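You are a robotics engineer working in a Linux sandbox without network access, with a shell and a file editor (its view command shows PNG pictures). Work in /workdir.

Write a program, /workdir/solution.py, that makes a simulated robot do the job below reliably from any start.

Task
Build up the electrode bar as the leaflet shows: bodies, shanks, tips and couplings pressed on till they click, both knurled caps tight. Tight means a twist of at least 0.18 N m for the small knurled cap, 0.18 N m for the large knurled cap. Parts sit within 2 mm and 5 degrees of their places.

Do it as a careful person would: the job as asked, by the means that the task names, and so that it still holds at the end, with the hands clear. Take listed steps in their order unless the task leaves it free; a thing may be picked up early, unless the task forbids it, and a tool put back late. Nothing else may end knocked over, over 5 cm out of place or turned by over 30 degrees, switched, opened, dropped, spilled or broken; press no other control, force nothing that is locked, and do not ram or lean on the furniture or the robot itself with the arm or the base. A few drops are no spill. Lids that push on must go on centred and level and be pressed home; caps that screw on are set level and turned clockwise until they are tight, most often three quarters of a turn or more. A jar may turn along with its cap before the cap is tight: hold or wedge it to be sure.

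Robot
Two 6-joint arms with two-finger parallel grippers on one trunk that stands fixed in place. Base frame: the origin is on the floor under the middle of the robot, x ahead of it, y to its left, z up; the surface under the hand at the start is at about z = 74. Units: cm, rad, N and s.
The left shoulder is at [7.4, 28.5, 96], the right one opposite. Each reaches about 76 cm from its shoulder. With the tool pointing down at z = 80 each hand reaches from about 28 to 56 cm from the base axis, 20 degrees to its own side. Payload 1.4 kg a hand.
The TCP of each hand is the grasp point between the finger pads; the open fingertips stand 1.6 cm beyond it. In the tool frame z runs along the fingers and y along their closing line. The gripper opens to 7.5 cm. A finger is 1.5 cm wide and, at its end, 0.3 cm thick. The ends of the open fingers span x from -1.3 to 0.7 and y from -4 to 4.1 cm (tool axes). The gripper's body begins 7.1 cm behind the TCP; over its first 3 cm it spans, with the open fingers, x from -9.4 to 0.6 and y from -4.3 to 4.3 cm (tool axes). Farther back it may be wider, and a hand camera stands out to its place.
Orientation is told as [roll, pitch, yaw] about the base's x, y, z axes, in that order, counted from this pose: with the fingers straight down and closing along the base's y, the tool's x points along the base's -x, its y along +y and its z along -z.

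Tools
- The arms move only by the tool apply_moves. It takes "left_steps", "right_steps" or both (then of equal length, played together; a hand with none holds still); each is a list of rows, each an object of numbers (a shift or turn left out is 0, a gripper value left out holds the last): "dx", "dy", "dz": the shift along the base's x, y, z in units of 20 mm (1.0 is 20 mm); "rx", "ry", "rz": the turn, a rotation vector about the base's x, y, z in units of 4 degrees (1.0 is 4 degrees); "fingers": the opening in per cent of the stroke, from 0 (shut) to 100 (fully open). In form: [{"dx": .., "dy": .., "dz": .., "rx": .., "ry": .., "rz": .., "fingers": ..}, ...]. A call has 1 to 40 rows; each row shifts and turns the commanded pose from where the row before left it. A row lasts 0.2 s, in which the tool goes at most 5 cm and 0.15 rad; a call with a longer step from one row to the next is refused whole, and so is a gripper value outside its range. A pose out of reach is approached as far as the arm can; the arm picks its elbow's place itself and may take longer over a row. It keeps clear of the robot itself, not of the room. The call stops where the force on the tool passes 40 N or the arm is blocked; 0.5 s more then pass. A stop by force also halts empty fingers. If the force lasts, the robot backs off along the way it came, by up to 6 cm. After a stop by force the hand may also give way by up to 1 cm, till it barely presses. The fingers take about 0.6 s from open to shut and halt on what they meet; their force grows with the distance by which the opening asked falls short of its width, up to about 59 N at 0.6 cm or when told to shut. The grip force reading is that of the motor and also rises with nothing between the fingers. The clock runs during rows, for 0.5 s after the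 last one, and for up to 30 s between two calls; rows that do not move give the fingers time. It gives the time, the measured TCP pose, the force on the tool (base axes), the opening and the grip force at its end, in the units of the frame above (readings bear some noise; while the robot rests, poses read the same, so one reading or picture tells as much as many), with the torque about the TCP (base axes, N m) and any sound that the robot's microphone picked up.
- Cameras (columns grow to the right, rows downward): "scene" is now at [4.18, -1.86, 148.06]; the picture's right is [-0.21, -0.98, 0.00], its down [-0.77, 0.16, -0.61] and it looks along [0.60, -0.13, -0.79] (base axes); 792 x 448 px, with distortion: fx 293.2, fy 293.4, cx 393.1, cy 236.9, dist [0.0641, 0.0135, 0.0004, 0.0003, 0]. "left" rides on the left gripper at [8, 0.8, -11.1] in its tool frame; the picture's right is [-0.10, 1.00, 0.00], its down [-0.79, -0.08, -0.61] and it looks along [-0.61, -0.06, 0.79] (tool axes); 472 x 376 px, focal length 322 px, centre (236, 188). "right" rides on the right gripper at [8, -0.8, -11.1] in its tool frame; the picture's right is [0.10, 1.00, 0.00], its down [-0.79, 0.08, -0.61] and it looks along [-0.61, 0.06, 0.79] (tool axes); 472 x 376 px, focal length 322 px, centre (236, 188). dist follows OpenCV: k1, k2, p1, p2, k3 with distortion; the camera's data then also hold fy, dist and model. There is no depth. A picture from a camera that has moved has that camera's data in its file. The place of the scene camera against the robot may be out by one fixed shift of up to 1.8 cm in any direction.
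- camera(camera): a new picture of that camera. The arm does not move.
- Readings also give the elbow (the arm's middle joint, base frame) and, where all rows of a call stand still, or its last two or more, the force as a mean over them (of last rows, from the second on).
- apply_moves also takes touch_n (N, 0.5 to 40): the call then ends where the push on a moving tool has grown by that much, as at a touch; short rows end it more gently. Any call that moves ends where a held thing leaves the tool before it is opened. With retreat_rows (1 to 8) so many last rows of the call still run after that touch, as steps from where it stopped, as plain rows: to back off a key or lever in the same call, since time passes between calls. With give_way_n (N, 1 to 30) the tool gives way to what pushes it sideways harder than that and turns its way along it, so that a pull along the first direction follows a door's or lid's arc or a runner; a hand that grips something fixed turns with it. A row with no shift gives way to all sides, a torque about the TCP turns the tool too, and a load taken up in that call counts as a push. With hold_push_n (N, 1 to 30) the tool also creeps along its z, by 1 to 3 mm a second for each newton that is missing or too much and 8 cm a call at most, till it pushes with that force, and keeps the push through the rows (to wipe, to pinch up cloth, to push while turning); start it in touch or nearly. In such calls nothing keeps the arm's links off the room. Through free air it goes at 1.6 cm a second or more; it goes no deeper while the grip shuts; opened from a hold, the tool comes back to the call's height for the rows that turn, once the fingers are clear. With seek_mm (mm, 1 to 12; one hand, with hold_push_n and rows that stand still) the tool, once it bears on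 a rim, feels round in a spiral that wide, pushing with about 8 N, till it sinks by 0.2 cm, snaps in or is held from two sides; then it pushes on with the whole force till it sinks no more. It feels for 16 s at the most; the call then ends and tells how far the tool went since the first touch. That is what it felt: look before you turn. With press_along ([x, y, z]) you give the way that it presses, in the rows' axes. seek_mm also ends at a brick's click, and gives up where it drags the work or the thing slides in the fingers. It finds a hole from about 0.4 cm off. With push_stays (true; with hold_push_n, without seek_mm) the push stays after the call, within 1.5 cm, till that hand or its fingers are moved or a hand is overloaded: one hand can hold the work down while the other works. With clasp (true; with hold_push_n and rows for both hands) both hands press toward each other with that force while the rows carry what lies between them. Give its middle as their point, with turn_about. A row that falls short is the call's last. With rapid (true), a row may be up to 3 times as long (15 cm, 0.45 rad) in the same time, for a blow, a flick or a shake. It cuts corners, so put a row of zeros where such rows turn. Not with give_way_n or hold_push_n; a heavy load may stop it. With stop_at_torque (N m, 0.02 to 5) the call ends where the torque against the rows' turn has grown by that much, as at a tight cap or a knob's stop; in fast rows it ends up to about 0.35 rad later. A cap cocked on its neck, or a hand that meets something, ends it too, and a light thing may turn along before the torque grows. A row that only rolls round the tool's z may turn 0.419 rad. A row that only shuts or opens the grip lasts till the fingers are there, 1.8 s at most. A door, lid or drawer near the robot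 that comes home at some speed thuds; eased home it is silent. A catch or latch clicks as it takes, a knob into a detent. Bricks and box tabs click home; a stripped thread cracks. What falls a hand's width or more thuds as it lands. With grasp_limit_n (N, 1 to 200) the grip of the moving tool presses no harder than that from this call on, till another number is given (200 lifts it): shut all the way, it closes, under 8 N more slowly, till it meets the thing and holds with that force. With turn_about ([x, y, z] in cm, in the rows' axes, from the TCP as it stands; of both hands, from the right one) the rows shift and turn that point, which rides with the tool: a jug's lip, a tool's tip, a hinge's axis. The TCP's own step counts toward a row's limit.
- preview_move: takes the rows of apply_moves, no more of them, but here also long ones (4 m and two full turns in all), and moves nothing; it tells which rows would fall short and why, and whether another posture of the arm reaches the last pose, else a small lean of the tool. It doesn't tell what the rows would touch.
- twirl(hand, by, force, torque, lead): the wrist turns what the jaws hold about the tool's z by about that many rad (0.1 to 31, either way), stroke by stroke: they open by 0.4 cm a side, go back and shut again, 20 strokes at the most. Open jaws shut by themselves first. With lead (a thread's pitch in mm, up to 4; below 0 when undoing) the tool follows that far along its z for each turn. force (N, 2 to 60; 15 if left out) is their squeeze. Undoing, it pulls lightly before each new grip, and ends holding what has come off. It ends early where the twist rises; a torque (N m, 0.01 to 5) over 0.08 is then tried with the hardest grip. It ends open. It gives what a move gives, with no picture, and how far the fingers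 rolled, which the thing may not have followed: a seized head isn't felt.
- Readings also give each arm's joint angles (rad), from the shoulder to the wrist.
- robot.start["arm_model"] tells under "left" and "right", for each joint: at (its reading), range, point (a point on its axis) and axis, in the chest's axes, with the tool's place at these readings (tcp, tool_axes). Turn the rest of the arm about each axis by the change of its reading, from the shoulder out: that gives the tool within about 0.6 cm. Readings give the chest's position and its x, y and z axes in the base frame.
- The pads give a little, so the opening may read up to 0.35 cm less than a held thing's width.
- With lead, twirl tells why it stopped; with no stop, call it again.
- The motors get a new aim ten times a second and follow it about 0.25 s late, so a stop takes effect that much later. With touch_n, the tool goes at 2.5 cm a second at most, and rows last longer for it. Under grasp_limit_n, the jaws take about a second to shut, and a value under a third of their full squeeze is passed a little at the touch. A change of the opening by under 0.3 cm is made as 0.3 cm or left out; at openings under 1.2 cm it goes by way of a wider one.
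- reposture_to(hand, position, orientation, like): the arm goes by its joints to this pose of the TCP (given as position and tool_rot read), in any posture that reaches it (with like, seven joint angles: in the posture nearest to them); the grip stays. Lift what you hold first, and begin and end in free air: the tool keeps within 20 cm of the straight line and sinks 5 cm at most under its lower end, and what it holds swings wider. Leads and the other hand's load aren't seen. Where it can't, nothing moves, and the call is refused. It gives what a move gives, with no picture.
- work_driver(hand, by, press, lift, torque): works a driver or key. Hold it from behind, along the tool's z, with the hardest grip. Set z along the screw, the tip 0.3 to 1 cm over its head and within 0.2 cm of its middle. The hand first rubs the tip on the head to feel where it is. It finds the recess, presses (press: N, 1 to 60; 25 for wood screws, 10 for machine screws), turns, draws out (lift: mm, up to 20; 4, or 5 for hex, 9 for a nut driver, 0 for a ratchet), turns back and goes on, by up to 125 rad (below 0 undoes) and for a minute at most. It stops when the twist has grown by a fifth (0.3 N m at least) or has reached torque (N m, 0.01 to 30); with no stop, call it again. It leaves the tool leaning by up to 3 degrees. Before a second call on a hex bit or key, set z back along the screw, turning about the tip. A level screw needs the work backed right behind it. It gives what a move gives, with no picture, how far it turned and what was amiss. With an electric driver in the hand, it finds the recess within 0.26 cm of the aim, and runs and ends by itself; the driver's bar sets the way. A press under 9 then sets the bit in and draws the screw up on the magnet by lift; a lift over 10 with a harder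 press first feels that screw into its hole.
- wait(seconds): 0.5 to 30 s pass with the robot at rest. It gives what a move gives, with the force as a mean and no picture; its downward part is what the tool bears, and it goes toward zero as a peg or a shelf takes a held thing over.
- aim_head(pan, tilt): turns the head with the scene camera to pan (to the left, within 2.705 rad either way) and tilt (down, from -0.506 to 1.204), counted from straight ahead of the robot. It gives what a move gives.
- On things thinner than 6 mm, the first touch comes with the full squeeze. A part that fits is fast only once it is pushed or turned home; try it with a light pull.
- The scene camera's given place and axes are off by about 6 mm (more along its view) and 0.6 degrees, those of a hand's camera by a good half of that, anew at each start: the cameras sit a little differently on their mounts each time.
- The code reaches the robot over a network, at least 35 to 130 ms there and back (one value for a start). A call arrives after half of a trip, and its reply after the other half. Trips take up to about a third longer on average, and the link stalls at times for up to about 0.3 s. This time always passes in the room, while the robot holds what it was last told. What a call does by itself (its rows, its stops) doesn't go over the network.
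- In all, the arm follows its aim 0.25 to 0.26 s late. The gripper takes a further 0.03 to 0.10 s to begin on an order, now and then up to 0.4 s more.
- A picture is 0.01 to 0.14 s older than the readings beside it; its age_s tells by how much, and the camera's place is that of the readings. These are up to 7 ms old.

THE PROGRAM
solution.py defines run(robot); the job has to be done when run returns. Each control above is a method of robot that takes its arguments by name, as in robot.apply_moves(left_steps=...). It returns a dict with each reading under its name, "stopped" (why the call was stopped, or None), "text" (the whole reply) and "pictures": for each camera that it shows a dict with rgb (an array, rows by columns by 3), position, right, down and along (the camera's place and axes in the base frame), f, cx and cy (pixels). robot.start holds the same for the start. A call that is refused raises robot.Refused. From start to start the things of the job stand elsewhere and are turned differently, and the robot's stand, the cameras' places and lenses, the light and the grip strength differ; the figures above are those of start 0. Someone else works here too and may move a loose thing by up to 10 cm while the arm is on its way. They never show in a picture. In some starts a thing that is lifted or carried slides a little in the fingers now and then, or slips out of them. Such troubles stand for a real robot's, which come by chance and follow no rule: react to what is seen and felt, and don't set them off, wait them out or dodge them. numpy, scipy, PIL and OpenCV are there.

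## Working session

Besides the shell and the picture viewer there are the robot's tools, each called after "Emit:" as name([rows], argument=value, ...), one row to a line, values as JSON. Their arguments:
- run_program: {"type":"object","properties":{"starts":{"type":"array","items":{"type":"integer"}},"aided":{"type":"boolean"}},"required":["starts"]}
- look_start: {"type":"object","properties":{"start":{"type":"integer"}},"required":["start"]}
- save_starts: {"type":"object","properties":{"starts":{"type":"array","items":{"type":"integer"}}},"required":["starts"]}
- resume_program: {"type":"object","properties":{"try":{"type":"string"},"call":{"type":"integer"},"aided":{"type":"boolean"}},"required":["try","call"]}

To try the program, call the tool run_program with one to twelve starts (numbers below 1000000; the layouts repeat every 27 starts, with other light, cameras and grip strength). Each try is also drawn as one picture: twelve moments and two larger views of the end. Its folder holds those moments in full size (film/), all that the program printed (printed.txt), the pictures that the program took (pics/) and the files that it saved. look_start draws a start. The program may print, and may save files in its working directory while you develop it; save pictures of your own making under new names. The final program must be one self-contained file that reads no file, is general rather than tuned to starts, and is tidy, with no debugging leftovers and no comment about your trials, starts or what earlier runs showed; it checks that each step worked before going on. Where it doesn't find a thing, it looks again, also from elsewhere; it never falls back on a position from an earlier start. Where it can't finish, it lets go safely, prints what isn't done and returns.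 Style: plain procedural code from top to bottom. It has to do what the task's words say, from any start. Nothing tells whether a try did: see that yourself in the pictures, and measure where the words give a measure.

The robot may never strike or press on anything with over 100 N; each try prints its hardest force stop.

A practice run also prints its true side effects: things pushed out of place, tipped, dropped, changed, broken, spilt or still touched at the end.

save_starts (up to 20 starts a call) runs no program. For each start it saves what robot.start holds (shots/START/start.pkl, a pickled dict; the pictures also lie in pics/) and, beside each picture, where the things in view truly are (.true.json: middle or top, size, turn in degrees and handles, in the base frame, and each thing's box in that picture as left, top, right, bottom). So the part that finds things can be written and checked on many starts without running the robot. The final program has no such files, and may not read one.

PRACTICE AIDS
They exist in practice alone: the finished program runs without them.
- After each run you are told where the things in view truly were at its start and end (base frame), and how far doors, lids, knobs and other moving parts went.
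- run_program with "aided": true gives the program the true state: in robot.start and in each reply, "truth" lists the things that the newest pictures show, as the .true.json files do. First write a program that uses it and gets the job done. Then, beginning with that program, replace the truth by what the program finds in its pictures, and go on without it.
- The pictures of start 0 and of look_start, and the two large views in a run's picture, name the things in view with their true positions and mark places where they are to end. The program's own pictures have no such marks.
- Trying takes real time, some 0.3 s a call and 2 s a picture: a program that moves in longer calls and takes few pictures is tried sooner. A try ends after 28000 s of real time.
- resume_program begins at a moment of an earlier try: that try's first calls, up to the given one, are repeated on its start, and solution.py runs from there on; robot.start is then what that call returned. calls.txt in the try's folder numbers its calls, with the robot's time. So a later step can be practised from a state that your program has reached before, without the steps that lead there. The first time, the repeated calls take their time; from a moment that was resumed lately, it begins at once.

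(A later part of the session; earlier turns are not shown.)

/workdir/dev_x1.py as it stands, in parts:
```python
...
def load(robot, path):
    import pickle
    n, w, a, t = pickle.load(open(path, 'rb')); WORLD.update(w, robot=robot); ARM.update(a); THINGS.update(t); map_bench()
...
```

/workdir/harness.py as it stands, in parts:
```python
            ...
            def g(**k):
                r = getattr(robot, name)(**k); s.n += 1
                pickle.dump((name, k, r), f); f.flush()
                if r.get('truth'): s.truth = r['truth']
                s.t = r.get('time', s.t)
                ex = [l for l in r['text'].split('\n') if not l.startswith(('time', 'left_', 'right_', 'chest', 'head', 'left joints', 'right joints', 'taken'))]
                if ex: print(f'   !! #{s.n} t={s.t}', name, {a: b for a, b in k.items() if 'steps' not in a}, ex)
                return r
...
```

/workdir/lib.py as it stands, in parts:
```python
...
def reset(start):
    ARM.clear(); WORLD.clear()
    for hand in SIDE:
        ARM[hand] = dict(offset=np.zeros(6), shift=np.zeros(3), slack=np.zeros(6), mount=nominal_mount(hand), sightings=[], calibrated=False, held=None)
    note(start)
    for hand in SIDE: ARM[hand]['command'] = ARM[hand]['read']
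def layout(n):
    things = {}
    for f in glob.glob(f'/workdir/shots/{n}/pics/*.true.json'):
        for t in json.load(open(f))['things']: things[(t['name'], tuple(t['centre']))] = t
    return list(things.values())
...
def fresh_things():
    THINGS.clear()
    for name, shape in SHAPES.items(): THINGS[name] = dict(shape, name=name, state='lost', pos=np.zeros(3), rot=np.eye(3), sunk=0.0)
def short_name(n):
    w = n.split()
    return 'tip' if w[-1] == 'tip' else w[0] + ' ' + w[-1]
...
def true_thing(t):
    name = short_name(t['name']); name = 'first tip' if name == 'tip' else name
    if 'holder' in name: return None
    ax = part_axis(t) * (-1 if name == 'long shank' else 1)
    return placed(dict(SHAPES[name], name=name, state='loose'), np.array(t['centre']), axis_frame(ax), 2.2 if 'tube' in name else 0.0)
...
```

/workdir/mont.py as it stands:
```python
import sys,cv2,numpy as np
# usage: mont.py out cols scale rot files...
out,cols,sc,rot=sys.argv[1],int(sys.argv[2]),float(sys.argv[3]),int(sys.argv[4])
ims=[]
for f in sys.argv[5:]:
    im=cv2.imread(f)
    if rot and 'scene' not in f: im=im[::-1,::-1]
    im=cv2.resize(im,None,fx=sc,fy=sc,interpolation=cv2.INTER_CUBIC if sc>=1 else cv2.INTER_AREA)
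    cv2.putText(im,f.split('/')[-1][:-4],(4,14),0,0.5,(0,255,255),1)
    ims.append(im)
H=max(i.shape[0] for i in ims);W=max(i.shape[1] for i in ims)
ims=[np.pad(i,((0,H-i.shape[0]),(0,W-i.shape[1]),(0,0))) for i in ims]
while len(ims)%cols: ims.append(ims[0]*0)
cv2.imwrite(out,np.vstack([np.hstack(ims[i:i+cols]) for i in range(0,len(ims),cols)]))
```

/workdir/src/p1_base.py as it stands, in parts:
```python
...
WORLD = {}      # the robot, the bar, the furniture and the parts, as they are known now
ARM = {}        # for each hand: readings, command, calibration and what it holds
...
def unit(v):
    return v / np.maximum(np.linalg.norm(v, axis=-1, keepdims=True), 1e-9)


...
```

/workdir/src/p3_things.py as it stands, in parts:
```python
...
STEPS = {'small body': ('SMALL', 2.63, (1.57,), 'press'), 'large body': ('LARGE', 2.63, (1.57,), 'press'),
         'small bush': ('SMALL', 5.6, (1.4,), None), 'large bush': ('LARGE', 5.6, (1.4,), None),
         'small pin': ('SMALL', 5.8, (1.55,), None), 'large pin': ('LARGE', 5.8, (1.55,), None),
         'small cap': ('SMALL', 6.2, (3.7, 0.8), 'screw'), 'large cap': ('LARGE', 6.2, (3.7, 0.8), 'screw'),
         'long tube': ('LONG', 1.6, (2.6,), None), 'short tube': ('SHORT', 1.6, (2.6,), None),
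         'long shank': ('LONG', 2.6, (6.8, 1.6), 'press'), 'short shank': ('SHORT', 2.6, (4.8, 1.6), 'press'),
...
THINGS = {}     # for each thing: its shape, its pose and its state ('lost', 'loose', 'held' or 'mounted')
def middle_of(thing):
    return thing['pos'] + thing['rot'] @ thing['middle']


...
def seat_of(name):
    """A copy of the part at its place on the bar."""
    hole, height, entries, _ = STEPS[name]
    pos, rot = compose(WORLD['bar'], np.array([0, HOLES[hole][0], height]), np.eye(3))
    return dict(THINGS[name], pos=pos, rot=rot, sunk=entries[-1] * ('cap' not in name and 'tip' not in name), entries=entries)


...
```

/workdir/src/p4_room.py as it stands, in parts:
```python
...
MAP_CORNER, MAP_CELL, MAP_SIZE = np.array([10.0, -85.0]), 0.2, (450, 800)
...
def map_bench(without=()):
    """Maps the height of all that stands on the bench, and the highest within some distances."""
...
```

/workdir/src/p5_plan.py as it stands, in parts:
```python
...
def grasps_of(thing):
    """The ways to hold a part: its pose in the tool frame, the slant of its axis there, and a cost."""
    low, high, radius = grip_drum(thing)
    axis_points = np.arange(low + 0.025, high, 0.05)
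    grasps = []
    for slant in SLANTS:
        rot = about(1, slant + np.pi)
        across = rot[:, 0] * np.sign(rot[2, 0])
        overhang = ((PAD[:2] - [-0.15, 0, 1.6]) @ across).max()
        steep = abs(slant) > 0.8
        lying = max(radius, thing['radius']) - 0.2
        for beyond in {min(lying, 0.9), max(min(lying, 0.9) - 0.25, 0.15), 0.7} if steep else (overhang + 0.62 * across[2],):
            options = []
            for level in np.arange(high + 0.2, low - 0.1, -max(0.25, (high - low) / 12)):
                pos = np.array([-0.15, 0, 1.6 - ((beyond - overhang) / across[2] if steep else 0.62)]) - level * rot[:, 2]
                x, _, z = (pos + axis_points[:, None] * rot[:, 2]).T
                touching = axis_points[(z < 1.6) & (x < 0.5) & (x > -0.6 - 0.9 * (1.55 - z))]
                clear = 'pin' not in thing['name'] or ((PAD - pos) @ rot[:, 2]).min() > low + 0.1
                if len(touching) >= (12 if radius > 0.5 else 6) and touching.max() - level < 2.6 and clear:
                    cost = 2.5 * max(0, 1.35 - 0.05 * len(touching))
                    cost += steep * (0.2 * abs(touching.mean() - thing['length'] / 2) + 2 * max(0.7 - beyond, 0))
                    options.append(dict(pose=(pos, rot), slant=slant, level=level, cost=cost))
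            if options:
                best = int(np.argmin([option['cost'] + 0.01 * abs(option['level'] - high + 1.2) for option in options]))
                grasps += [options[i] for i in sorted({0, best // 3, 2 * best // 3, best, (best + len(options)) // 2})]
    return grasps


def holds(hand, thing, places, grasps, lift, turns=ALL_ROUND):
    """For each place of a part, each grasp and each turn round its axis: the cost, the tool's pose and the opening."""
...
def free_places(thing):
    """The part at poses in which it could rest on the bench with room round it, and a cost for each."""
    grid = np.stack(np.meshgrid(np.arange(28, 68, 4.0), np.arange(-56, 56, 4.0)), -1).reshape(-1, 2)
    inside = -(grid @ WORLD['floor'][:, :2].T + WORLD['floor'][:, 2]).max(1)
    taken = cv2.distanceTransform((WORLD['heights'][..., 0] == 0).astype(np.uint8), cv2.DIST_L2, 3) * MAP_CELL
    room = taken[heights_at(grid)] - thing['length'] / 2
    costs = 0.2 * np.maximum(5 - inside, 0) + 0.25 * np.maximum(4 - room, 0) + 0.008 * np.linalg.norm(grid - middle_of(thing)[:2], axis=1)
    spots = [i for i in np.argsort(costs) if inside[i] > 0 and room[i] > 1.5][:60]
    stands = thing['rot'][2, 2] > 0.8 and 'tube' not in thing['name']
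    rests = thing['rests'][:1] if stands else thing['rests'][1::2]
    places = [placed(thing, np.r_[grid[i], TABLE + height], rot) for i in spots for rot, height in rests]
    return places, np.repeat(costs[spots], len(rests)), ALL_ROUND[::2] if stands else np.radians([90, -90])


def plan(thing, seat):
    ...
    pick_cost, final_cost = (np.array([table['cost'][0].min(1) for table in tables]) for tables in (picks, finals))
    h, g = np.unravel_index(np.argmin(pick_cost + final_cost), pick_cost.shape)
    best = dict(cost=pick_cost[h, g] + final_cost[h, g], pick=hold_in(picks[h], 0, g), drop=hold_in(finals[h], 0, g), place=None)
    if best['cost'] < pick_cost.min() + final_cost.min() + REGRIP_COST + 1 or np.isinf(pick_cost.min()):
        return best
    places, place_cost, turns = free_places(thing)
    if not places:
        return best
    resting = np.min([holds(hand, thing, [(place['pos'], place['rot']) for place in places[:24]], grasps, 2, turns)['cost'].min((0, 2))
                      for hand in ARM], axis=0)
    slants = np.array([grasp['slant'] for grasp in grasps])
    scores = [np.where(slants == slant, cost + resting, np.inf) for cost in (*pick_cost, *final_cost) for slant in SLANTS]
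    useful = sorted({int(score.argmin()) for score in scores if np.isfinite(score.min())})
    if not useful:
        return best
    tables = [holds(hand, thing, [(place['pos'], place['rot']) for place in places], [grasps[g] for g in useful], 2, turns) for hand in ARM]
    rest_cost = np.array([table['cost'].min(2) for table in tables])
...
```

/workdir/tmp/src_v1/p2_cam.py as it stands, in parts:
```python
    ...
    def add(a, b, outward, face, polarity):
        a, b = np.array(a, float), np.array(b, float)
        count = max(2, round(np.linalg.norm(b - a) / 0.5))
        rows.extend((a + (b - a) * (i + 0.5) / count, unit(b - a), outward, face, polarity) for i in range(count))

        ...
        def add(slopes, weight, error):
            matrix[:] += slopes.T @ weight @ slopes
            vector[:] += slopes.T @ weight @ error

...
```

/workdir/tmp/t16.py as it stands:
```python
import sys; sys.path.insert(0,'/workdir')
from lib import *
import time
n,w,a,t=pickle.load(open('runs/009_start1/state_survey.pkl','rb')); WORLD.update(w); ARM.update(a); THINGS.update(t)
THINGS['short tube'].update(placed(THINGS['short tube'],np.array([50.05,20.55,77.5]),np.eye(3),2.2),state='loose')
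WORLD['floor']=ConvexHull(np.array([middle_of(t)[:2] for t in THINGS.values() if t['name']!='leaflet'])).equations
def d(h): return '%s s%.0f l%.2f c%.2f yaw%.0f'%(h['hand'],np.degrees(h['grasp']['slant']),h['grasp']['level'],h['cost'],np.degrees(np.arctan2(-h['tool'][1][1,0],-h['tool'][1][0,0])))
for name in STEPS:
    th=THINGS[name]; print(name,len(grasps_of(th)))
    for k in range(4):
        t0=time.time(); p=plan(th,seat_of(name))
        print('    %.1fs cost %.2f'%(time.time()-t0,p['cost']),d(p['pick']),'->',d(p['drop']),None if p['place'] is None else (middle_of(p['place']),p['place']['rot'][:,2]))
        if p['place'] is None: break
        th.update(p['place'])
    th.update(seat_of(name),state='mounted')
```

```bash
cd /workdir && cat > tmp/t17.py <<'E'
exec(open('/workdir/tmp/t16.py').read().split('for name in STEPS')[0])
th=THINGS['large body']; seat=seat_of('large body'); map_bench(['large body']); G=grasps_of(th)
places,pc,turns=free_places(th); print(len(places),[tuple(middle_of(p)[:2].round()) for p in places[::12]])
for h in ARM:
    P=holds(h,th,[(th['pos'],th['rot'])],G,2)['cost'][0].min(1); F=holds(h,th,[(seat['pos'],seat['rot'])],G,3)['cost'][0].min(1)
    Rr=holds(h,th,[(p['pos'],p['rot']) for p in places],G,2,turns)['cost'].min((0,2))
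    for s in SLANTS:
        m=np.array([g['slant']==s for g in G]); print(h,round(np.degrees(s)),'%.2f %.2f %.2f  %.2f %.2f'%(P[m].min(),F[m].min(),Rr[m].min(),(P+Rr)[m].min(),(F+Rr)[m].min()))
E
python3 tmp/t17.py | grep -v 'inf inf inf  inf' | sed 's/np.float64//g'
```

```text
192 [((60.0), (-8.0)), ((60.0), (-12.0)), ((60.0), (-16.0)), ((60.0), (-20.0)), ((60.0), (8.0)), ((60.0), (-24.0)), ((60.0), (4.0)), ((60.0), (-28.0)), ((36.0), (-12.0)), ((36.0), (-16.0)), ((56.0), (8.0)), ((36.0), (-20.0)), ((36.0), (-8.0)), ((64.0), (12.0)), ((36.0), (-24.0)), ((64.0), (16.0))]
left 30 inf 1.54 inf  inf inf
left 40 inf 0.97 inf  inf inf
left 48 inf 1.20 0.59  inf 1.92
left 55 inf 1.48 0.44  inf 1.97
left 68 inf inf 0.17  inf inf
left 90 inf inf 0.02  inf inf
left 112 inf inf 0.16  inf inf
left 125 inf inf 0.38  inf inf
left -40 inf 2.02 inf  inf inf
left -48 inf 2.16 0.55  inf 2.82
left -55 inf 4.08 0.39  inf 4.60
left -68 inf inf 0.16  inf inf
left -90 inf inf 0.01  inf inf
left -112 inf inf 0.16  inf inf
left -125 inf inf 0.39  inf inf
right 0 inf 0.13 inf  inf inf
right 10 inf 0.35 inf  inf inf
right 20 inf 0.66 inf  inf inf
right 30 inf 0.98 inf  inf inf
right 40 inf 0.97 inf  inf inf
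right 48 inf 1.20 0.59  inf 1.92
right 55 inf 1.48 0.44  inf 1.97
right 68 inf inf 0.17  inf inf
right 90 1.48 inf 0.02  1.55 inf
right 112 0.16 inf 0.16  0.32 inf
right 125 0.40 inf 0.38  0.78 inf
right -12 inf 0.36 inf  inf inf
right -25 inf 0.68 inf  inf inf
right -40 inf 1.03 inf  inf inf
right -48 inf 1.73 0.55  inf 2.38
right -55 inf 3.47 0.39  inf 5.63
right -68 inf inf 0.16  inf inf
right -90 inf inf 0.01  inf inf
right -112 inf inf 0.16  inf inf
right -125 inf inf 0.39  inf inf
```

```bash
cd /workdir && sed -i 's/for place in places\[:24\]\]/for place in places[::7]]/; s/np.arange(28, 68, 4.0), np.arange(-56, 56, 4.0)/np.arange(27, 68, 3.0), np.arange(-57, 57, 3.0)/; s/room\[i\] > 1.5\]\[:60\]/room[i] > 1.5][:90]/' src/p5_plan.py && python3 tmp/t16.py | head -8
```

```text
small body 217
    0.3s cost inf left s0 l3.50 cinf yaw160 -> left s0 l3.50 cinf yaw-0 None
large body 217
    1.0s cost 5.01 right s112 l2.25 c0.16 yaw51 -> right s112 l2.25 c0.16 yaw120 (array([ 39.  , -15.  ,  75.64]), array([-0.5 ,  0.87,  0.  ]))
    0.3s cost 1.97 right s55 l2.75 c0.48 yaw120 -> right s55 l2.75 c1.49 yaw-0 None
small bush 204
    0.4s cost 0.30 right s0 l1.95 c0.06 yaw-50 -> right s0 l1.95 c0.24 yaw-60 None
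large bush 219
```

```bash
cd /workdir && python3 - <<'E'
s=open('/workdir/src/p5_plan.py').read()
s=s.replace("""        lying = max(radius, thing['radius']) - 0.2
        for beyond in {min(lying, 0.9), max(min(lying, 0.9) - 0.25, 0.15), 0.7} if steep else (overhang + 0.62 * across[2],):""","""        for beyond in np.unique(np.minimum((0.85, 0.6, 0.35), thing['radius'] - 0.15)) if steep else (0.7,):""")
open('/workdir/src/p5_plan.py','w').write(s)
E
cat > tmp/t18.py <<'E'
import sys; sys.path.insert(0,'/workdir')
from lib import *
S=pickle.load(open('shots/1/start.pkl','rb')); reset(S); fresh_things(); WORLD['bar']=(np.array([150,0,74.]),np.eye(3)); WORLD['heights']=np.zeros(MAP_SIZE+(7,),np.float32)
G={}; cnt=0
for s in range(20):
    seen=set()
    for t in layout(s):
        if short_name(t['name']) not in list(STEPS)+['tip']: continue
        key=(t['name'],round(t['centre'][0]),round(t['centre'][1]))
        if key in seen: continue
        seen.add(key); cnt+=1
        th=true_thing(t); g=G.setdefault(th['name'],grasps_of(th))
        c=[holds(h,th,[(th['pos'],th['rot'])],g,2)['cost'][0].min(1) for h in ARM]
        h=int(np.argmin([x.min() for x in c])); m=np.array(t['centre']); d=m[:2]-[6,30*(1-2*h)]
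        if c[h].min()>1.8: print(s,th['name'],m,'tilt',t['tilt'],'dist %.1f'%np.linalg.norm(d),'radial %.2f'%abs(unit(d)@th['rot'][:2,2]),'cost %.2f'%c[h].min(),'slant %.0f'%np.degrees(g[c[h].argmin()]['slant']))
print(cnt)
E
python3 tmp/t18.py
```

```text
1 first tip [70.  11.4 75.1] tilt 0 dist 66.6 radial 0.00 cost 2.59 slant 48
5 long shank [60.9  4.7 75.1] tilt 90 dist 64.9 radial 0.72 cost 2.16 slant -48
7 short shank [74.2 35.9 75.1] tilt 90 dist 68.5 radial 0.99 cost 4.86 slant -48
8 first tip [74.8 24.  75.1] tilt 0 dist 69.1 radial 0.00 cost 5.63 slant 48
8 red coupling [65.5 -8.6 75. ] tilt 90 dist 63.2 radial 0.86 cost 1.95 slant 125
9 large bush [ 75.5 -18.8  75.4] tilt 0 dist 84.9 radial 0.00 cost inf slant 0
9 short shank [67.8  1.8 75.1] tilt 90 dist 67.9 radial 0.75 cost 4.74 slant -48
10 red coupling [61.9  7.6 75. ] tilt 90 dist 60.2 radial 0.19 cost 3.29 slant 112
12 short shank [65.5 26.  75.1] tilt 90 dist 59.6 radial 0.12 cost 2.10 slant 90
14 red coupling [61.4  5.2 75. ] tilt 90 dist 65.6 radial 0.86 cost 2.34 slant -48
16 blue coupling [66.5  3.8 75. ] tilt 90 dist 65.9 radial 0.87 cost 4.82 slant 125
19 blue coupling [64.8 20.1 75. ] tilt 90 dist 59.6 radial 0.18 cost 3.26 slant -68
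305
```

```bash
cd /workdir && python3 mont.py tmp/m.png 4 0.8 1 runs/007_start0/pics/{030_right,031_left,033_right,034_left,039_right,040_left,046_right,047_left}.png runs/009_start1/pics/{136_right,146_right,154_right,162_left}.png
```

```text
(no output)
```

View /workdir/tmp/m.png

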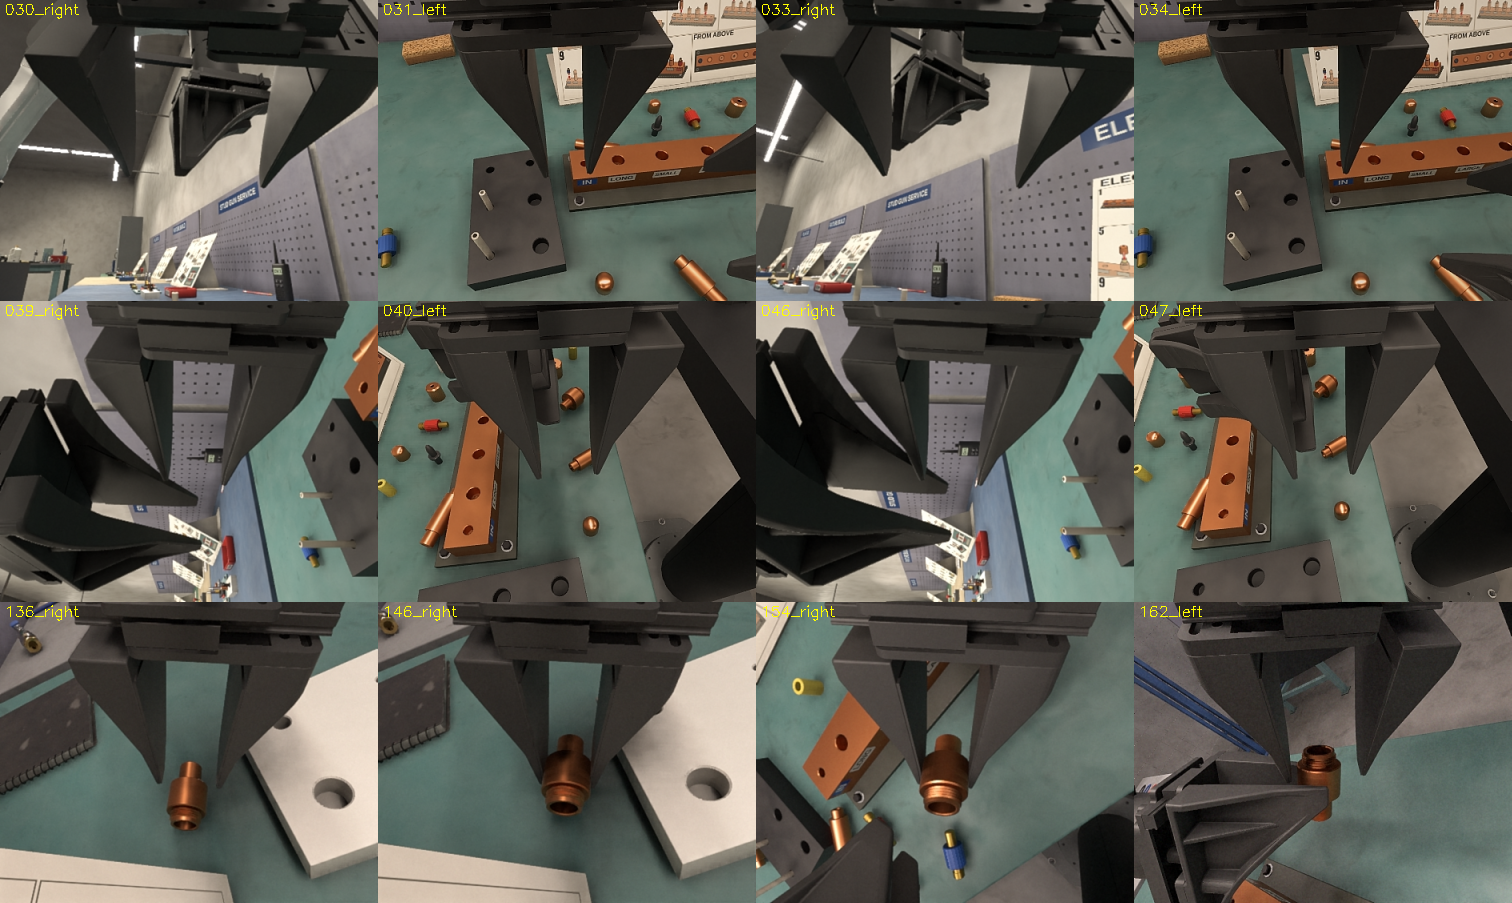

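```bash
cd /workdir && ls && ls src tmp runs && wc -l src/* && cat build.sh && cat src/p1_base.py
```

```text
__pycache__
barfit.py
build.sh
dev.py
dev_m.py
dev_survey.py
dev_x1.py
harness.py
kfit.py
kin.py
lib.py
mont.py
pics
runs
shots
solution.py
src
start0
tmp
vis.py
runs:
002_start1
003_start0
004_start0
006_start0
006_start27
006_start54
007_start0
008_start1
008_start2
009_start1
010_start1
011_start1

src:
p1_base.py
p2_cam.py
p3_things.py
p4_room.py
p5_plan.py
p6_act.py

tmp:
a.png
b.png
barfit.pkl
col.py
fing.py
fingfit.py
m.png
med_left.png
med_right.png
prof.pkl
prof.py
prof2.py
sight006.pkl
src_v1
t1.py
t10.py
t11.py
t12.py
t13.py
t14.py
t15.py
t16.py
t17.py
t18.py
t2.py
t3.py
t4.py
t5.py
t6.py
t7.py
t8.py
t9.py
  231 src/p1_base.py
  378 src/p2_cam.py
  305 src/p3_things.py
  191 src/p4_room.py
  122 src/p5_plan.py
  128 src/p6_act.py
 1355 total
#!/bin/bash
# build.sh [devfile]: with a devfile, the dev harness is appended
cd /workdir
if [ -n "$1" ]; then cat src/p*.py | sed 's/^def run(robot)/def main(robot)/' > solution.py; [ "$1" != - ] && cat "$@" >> solution.py; cat harness.py >> solution.py; else cat src/p*.py > solution.py; fi
python3 -c "import ast;ast.parse(open('solution.py').read())" && wc -l solution.py
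"""Builds up the electrode bar: bodies, bushes, pins, caps, tubes, shanks, tips and couplings.

Lengths are in cm and angles in rad. A pose is a pair (position, rotation matrix) in the base frame.
"""
import cv2
import numpy as np
from scipy.spatial import ConvexHull
from scipy.spatial.transform import Rotation

# ---------------------------------------------------------------------------------------------- the robot

SIDE = {'left': 1.0, 'right': -1.0}
OTHER = {'left': 'right', 'right': 'left'}
UP = np.array([0.0, 0.0, 1.0])
TOOL_DOWN = np.diag([-1.0, 1.0, -1.0])
JOINT_LOW = np.array([-2.583, -1.535, 0.035, -1.535, 0.035, -2.059])
JOINT_HIGH = np.array([3.019, 2.059, 3.054, 1.535, 3.106, 2.059])
JOINT_PLAY = np.radians([0.13, 0.0, 0.0, 0.0, 0.06, 0.04])
JOINT_LAG = np.radians([0.14, 0.42, 0.25, 0.15, 0.28, 0.22])
JOINT_STIFFNESS = np.array([80.0, 80.0, 80.0, 10.0, 10.0, 10.0])
UPPER_ARM, FOREARM, WRIST, FOREARM_BEND = 26.4, 25.22, 7.38, 0.2402
WRIST_TO_TCP = np.array([4.35, 0.0, 16.67])
STROKE = 7.5
TABLE = 74.0

WORLD = {}      # the robot, the bar, the furniture and the parts, as they are known now
ARM = {}        # for each hand: readings, command, calibration and what it holds


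class Trouble(Exception):
    """A step didn't work; the caller may try it again."""


def unit(v):
    return v / np.maximum(np.linalg.norm(v, axis=-1, keepdims=True), 1e-9)


def turn(v):
    return Rotation.from_rotvec(v).as_matrix()


def turn_vector(m):
    return Rotation.from_matrix(m).as_rotvec()


def about(axis, angle):
    """Rotation matrices about a coordinate axis, for one angle or an array of them."""
    angle = np.asarray(angle, float)
    i, j = (axis + 1) % 3, (axis + 2) % 3
    m = np.zeros(angle.shape + (3, 3))
    m[..., axis, axis] = 1
    m[..., i, i] = m[..., j, j] = np.cos(angle)
    m[..., j, i] = np.sin(angle)
    m[..., i, j] = -np.sin(angle)
    return m


def nearest_rotation(m):
    u, _, v = np.linalg.svd(m)
    return u @ v


def axis_frame(axis):
    """A rotation whose z is the given axis."""
    x = unit(np.cross(UP if abs(axis[2]) < 0.9 else [0, 1.0, 0], axis))
    return np.array([x, np.cross(axis, x), axis]).T


def angle_between(a, b):
    return np.arccos(np.clip(np.dot(a, b), -1, 1))


def tool_rotation(yaw, lean=0.0, roll=0.0):
    """Fingers down, turned by yaw, leaning away from the camera's side, then sideways."""
    return about(2, yaw) @ about(1, -np.asarray(lean)) @ about(0, roll) @ TOOL_DOWN


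def chain(hand, q):
    """The tool's pose, and a point and the axis of each joint."""
    s = SIDE[hand]
    plane = about(2, -s * q[0])
    base = np.array([6, 30 * s, 96.0])
    shoulder = base + 2 * plane[:, 0]
    elbow = shoulder + UPPER_ARM * (plane @ about(1, q[1]))[:, 2]
    wrist = elbow + FOREARM * (plane @ about(1, q[1] + q[2] - FOREARM_BEND))[:, 2]
    link = plane @ about(1, q[1] + q[2] + q[3])
    centre = wrist + WRIST * link[:, 2]
    rot = link @ about(0, -s * (q[4] - np.pi / 2)) @ about(2, -s * q[5])
    points = np.array([base, shoulder, elbow, wrist, centre, centre])
    axes = np.array([-s * UP, plane[:, 1], plane[:, 1], plane[:, 1], -s * link[:, 0], -s * rot[:, 2]])
    return centre + rot @ WRIST_TO_TCP, rot, points, axes


def forward(hand, q):
    return chain(hand, q)[:2]


def inverse(hand, pos, rot):
    """Joint angles for one pose or an array of poses. Out of reach, the elbow is straight."""
    s = SIDE[hand]
    d = pos - rot @ WRIST_TO_TCP - [6, 30 * s, 96.0]
    swing = np.arctan2(d[..., 1], d[..., 0])
    m = about(2, -swing) @ rot
    pitch = np.arctan2(m[..., 0, 2], m[..., 2, 2]) % (2 * np.pi)
    side = -np.arcsin(np.clip(m[..., 1, 2], -1, 1))
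    m = about(0, -side) @ about(1, -pitch) @ m
    roll = np.arctan2(m[..., 1, 0], m[..., 0, 0])
    x = np.hypot(d[..., 0], d[..., 1]) - 2 - WRIST * np.sin(pitch)
    z = d[..., 2] - WRIST * np.cos(pitch)
    span = np.hypot(x, z)
    bend = np.arccos(np.clip((span ** 2 - UPPER_ARM ** 2 - FOREARM ** 2) / (2 * UPPER_ARM * FOREARM), -1, 1))
    lift = np.arctan2(x, z) - np.arctan2(FOREARM * np.sin(bend), UPPER_ARM + FOREARM * np.cos(bend))
    elbow = bend + FOREARM_BEND
    return np.stack(np.broadcast_arrays(-s * swing, lift, elbow, pitch - lift - elbow, np.pi / 2 - s * side, -s * roll), -1)


def true_chain(hand, q):
    """The chain as it truly stands at these readings."""
    pos, rot, points, axes = chain(hand, q + ARM[hand]['offset'])
    return pos + ARM[hand]['shift'], rot, points + ARM[hand]['shift'], axes


def readings_for(hand, pos, rot):
    """The joint readings at which the tool is truly at this pose."""
    return inverse(hand, pos - ARM[hand]['shift'], rot) - ARM[hand]['offset']


def ease(hand, pos, rot):
    """How well the arm reaches a pose: below 0 not at all, from 1 on with room to spare."""
    q = readings_for(hand, pos, rot)
    room = np.minimum(q - JOINT_LOW, JOINT_HIGH - q)
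    room[..., 4] -= 0.25
    room[..., 2] = np.minimum(q[..., 2] - FOREARM_BEND - 0.2, 2.85 - q[..., 2]) / 2
    return (room.min(-1) - 0.05) / 0.2


# ---------------------------------------------------------------------------------------------- moving

def note(reply):
    """Keeps the readings of a reply."""
    for hand, arm in ARM.items():
        if hand + '_position' not in reply:
            continue
        rot = Rotation.from_euler('xyz', reply[hand + '_tool_rot']).as_matrix() @ TOOL_DOWN
        arm['read'] = (np.array(reply[hand + '_position'], float), rot)
        q = inverse(hand, *arm['read'])
        arm['slack'] = np.clip(arm['slack'] - (q - arm.get('q', q)), -JOINT_PLAY, JOINT_PLAY)
        arm['q'] = q
        arm['gap'] = reply[hand + '_finger_gap']
        arm['force'] = np.array(reply[hand + '_force'], float)
    return reply


def pose(hand):
    """Where the tool truly is."""
    arm = ARM[hand]
    return true_chain(hand, arm['q'] + arm['slack'])[:2]


def command_for(hand, q):
    """The command under which the soft joints come to these readings, with the weight that the hand bears."""
    pos, _, points, axes = chain(hand, q)
    return forward(hand, q + np.cross(axes, pos - points)[:, 2] / 100 * ARM[hand]['weight'] / JOINT_STIFFNESS)


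def straight(start, end, step):
    """The poses along a straight line."""
    spin = turn_vector(end[1] @ start[1].T)
    count = int(max(np.linalg.norm(end[0] - start[0]) / step, np.linalg.norm(spin) / 0.145)) + 1
    return [(start[0] + t * (end[0] - start[0]), turn(t * spin) @ start[1]) for t in np.arange(1, count + 1) / count]


def jointwise(hand, q0, q1):
    """The commands along an even movement of the joints."""
    fine = [forward(hand, q0 + t * (q1 - q0)) for t in np.linspace(0, 1, 9)]
    longest = max(max(np.linalg.norm(a[0] - b[0]) / 4.2, np.linalg.norm(turn_vector(a[1] @ b[1].T)) / 0.135)
                  for a, b in zip(fine, fine[1:]))
    count = int(8 * longest) + 1
    return [command_for(hand, q0 + t * (q1 - q0)) for t in np.arange(1, count + 1) / count]


def play(hand, path, gap=None, **options):
    """Leads a hand's command along a path. After a stop the command is where the hand is."""
    arm, rows = ARM[hand], []
    for station in path:
        for pos, rot in straight(arm['command'], station, 4.8):
            step = np.r_[(pos - arm['command'][0]) / 2, np.degrees(turn_vector(rot @ arm['command'][1].T)) / 4]
            rows.append(dict(zip(('dx', 'dy', 'dz', 'rx', 'ry', 'rz'), step.tolist())))
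            if gap is not None:
                rows[-1]['fingers'] = float(np.clip(100 * gap / STROKE, 0, 100))
            arm['command'] = (pos, rot)
    for first in range(0, len(rows), 40):
        reply = note(WORLD['robot'].apply_moves(**{hand + '_steps': rows[first:first + 40]}, **options))
        if reply['stopped'] or 'out of reach' in reply['text']:
            arm['command'] = arm['read']
            break
    return reply


def must(reply):
    if reply['stopped']:
        raise Trouble(reply['stopped'])


def follow(hand, poses, gap=None, pause=0, **options):
    """Leads the tool through poses nearby, pushing each joint by as much as its friction makes it lag."""
    arm = ARM[hand]
    angles = np.array([readings_for(hand, *station) for station in poses])
    way = angles[-1] - arm['q'] - arm['slack']
    extra = arm['trim'] + (JOINT_LAG + JOINT_PLAY) * np.clip(2 * way / JOINT_LAG, -1, 1)
    path = [command_for(hand, q + extra) for q in angles]
    return play(hand, path + path[-1:] * pause, gap, **options)


def move(hand, pos, rot, gap=None, step=2.0, pause=0, **options):
    return follow(hand, straight(pose(hand), (pos, rot), step), gap, pause, **options)


def reach(hand, pos, rot, tolerance, point=np.zeros(3), step=2.0):
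    """Moves to a pose nearby, and corrects till a point of the tool is there. Its height matters least."""
    arm = ARM[hand]
    for _ in range(5):
        must(move(hand, pos, rot, step=step, pause=1))
        now = pose(hand)
        if np.linalg.norm((now[0] - pos + (now[1] - rot) @ point) * [1, 1, 0.4]) < tolerance:
            break
        arm['trim'] = np.clip(arm['trim'] + 0.5 * (readings_for(hand, pos, rot) - arm['q'] - arm['slack']), -0.02, 0.02)


def stay(hand, rows=2, gap=None, **options):
    return play(hand, [ARM[hand]['command']] * rows, gap, **options)
```

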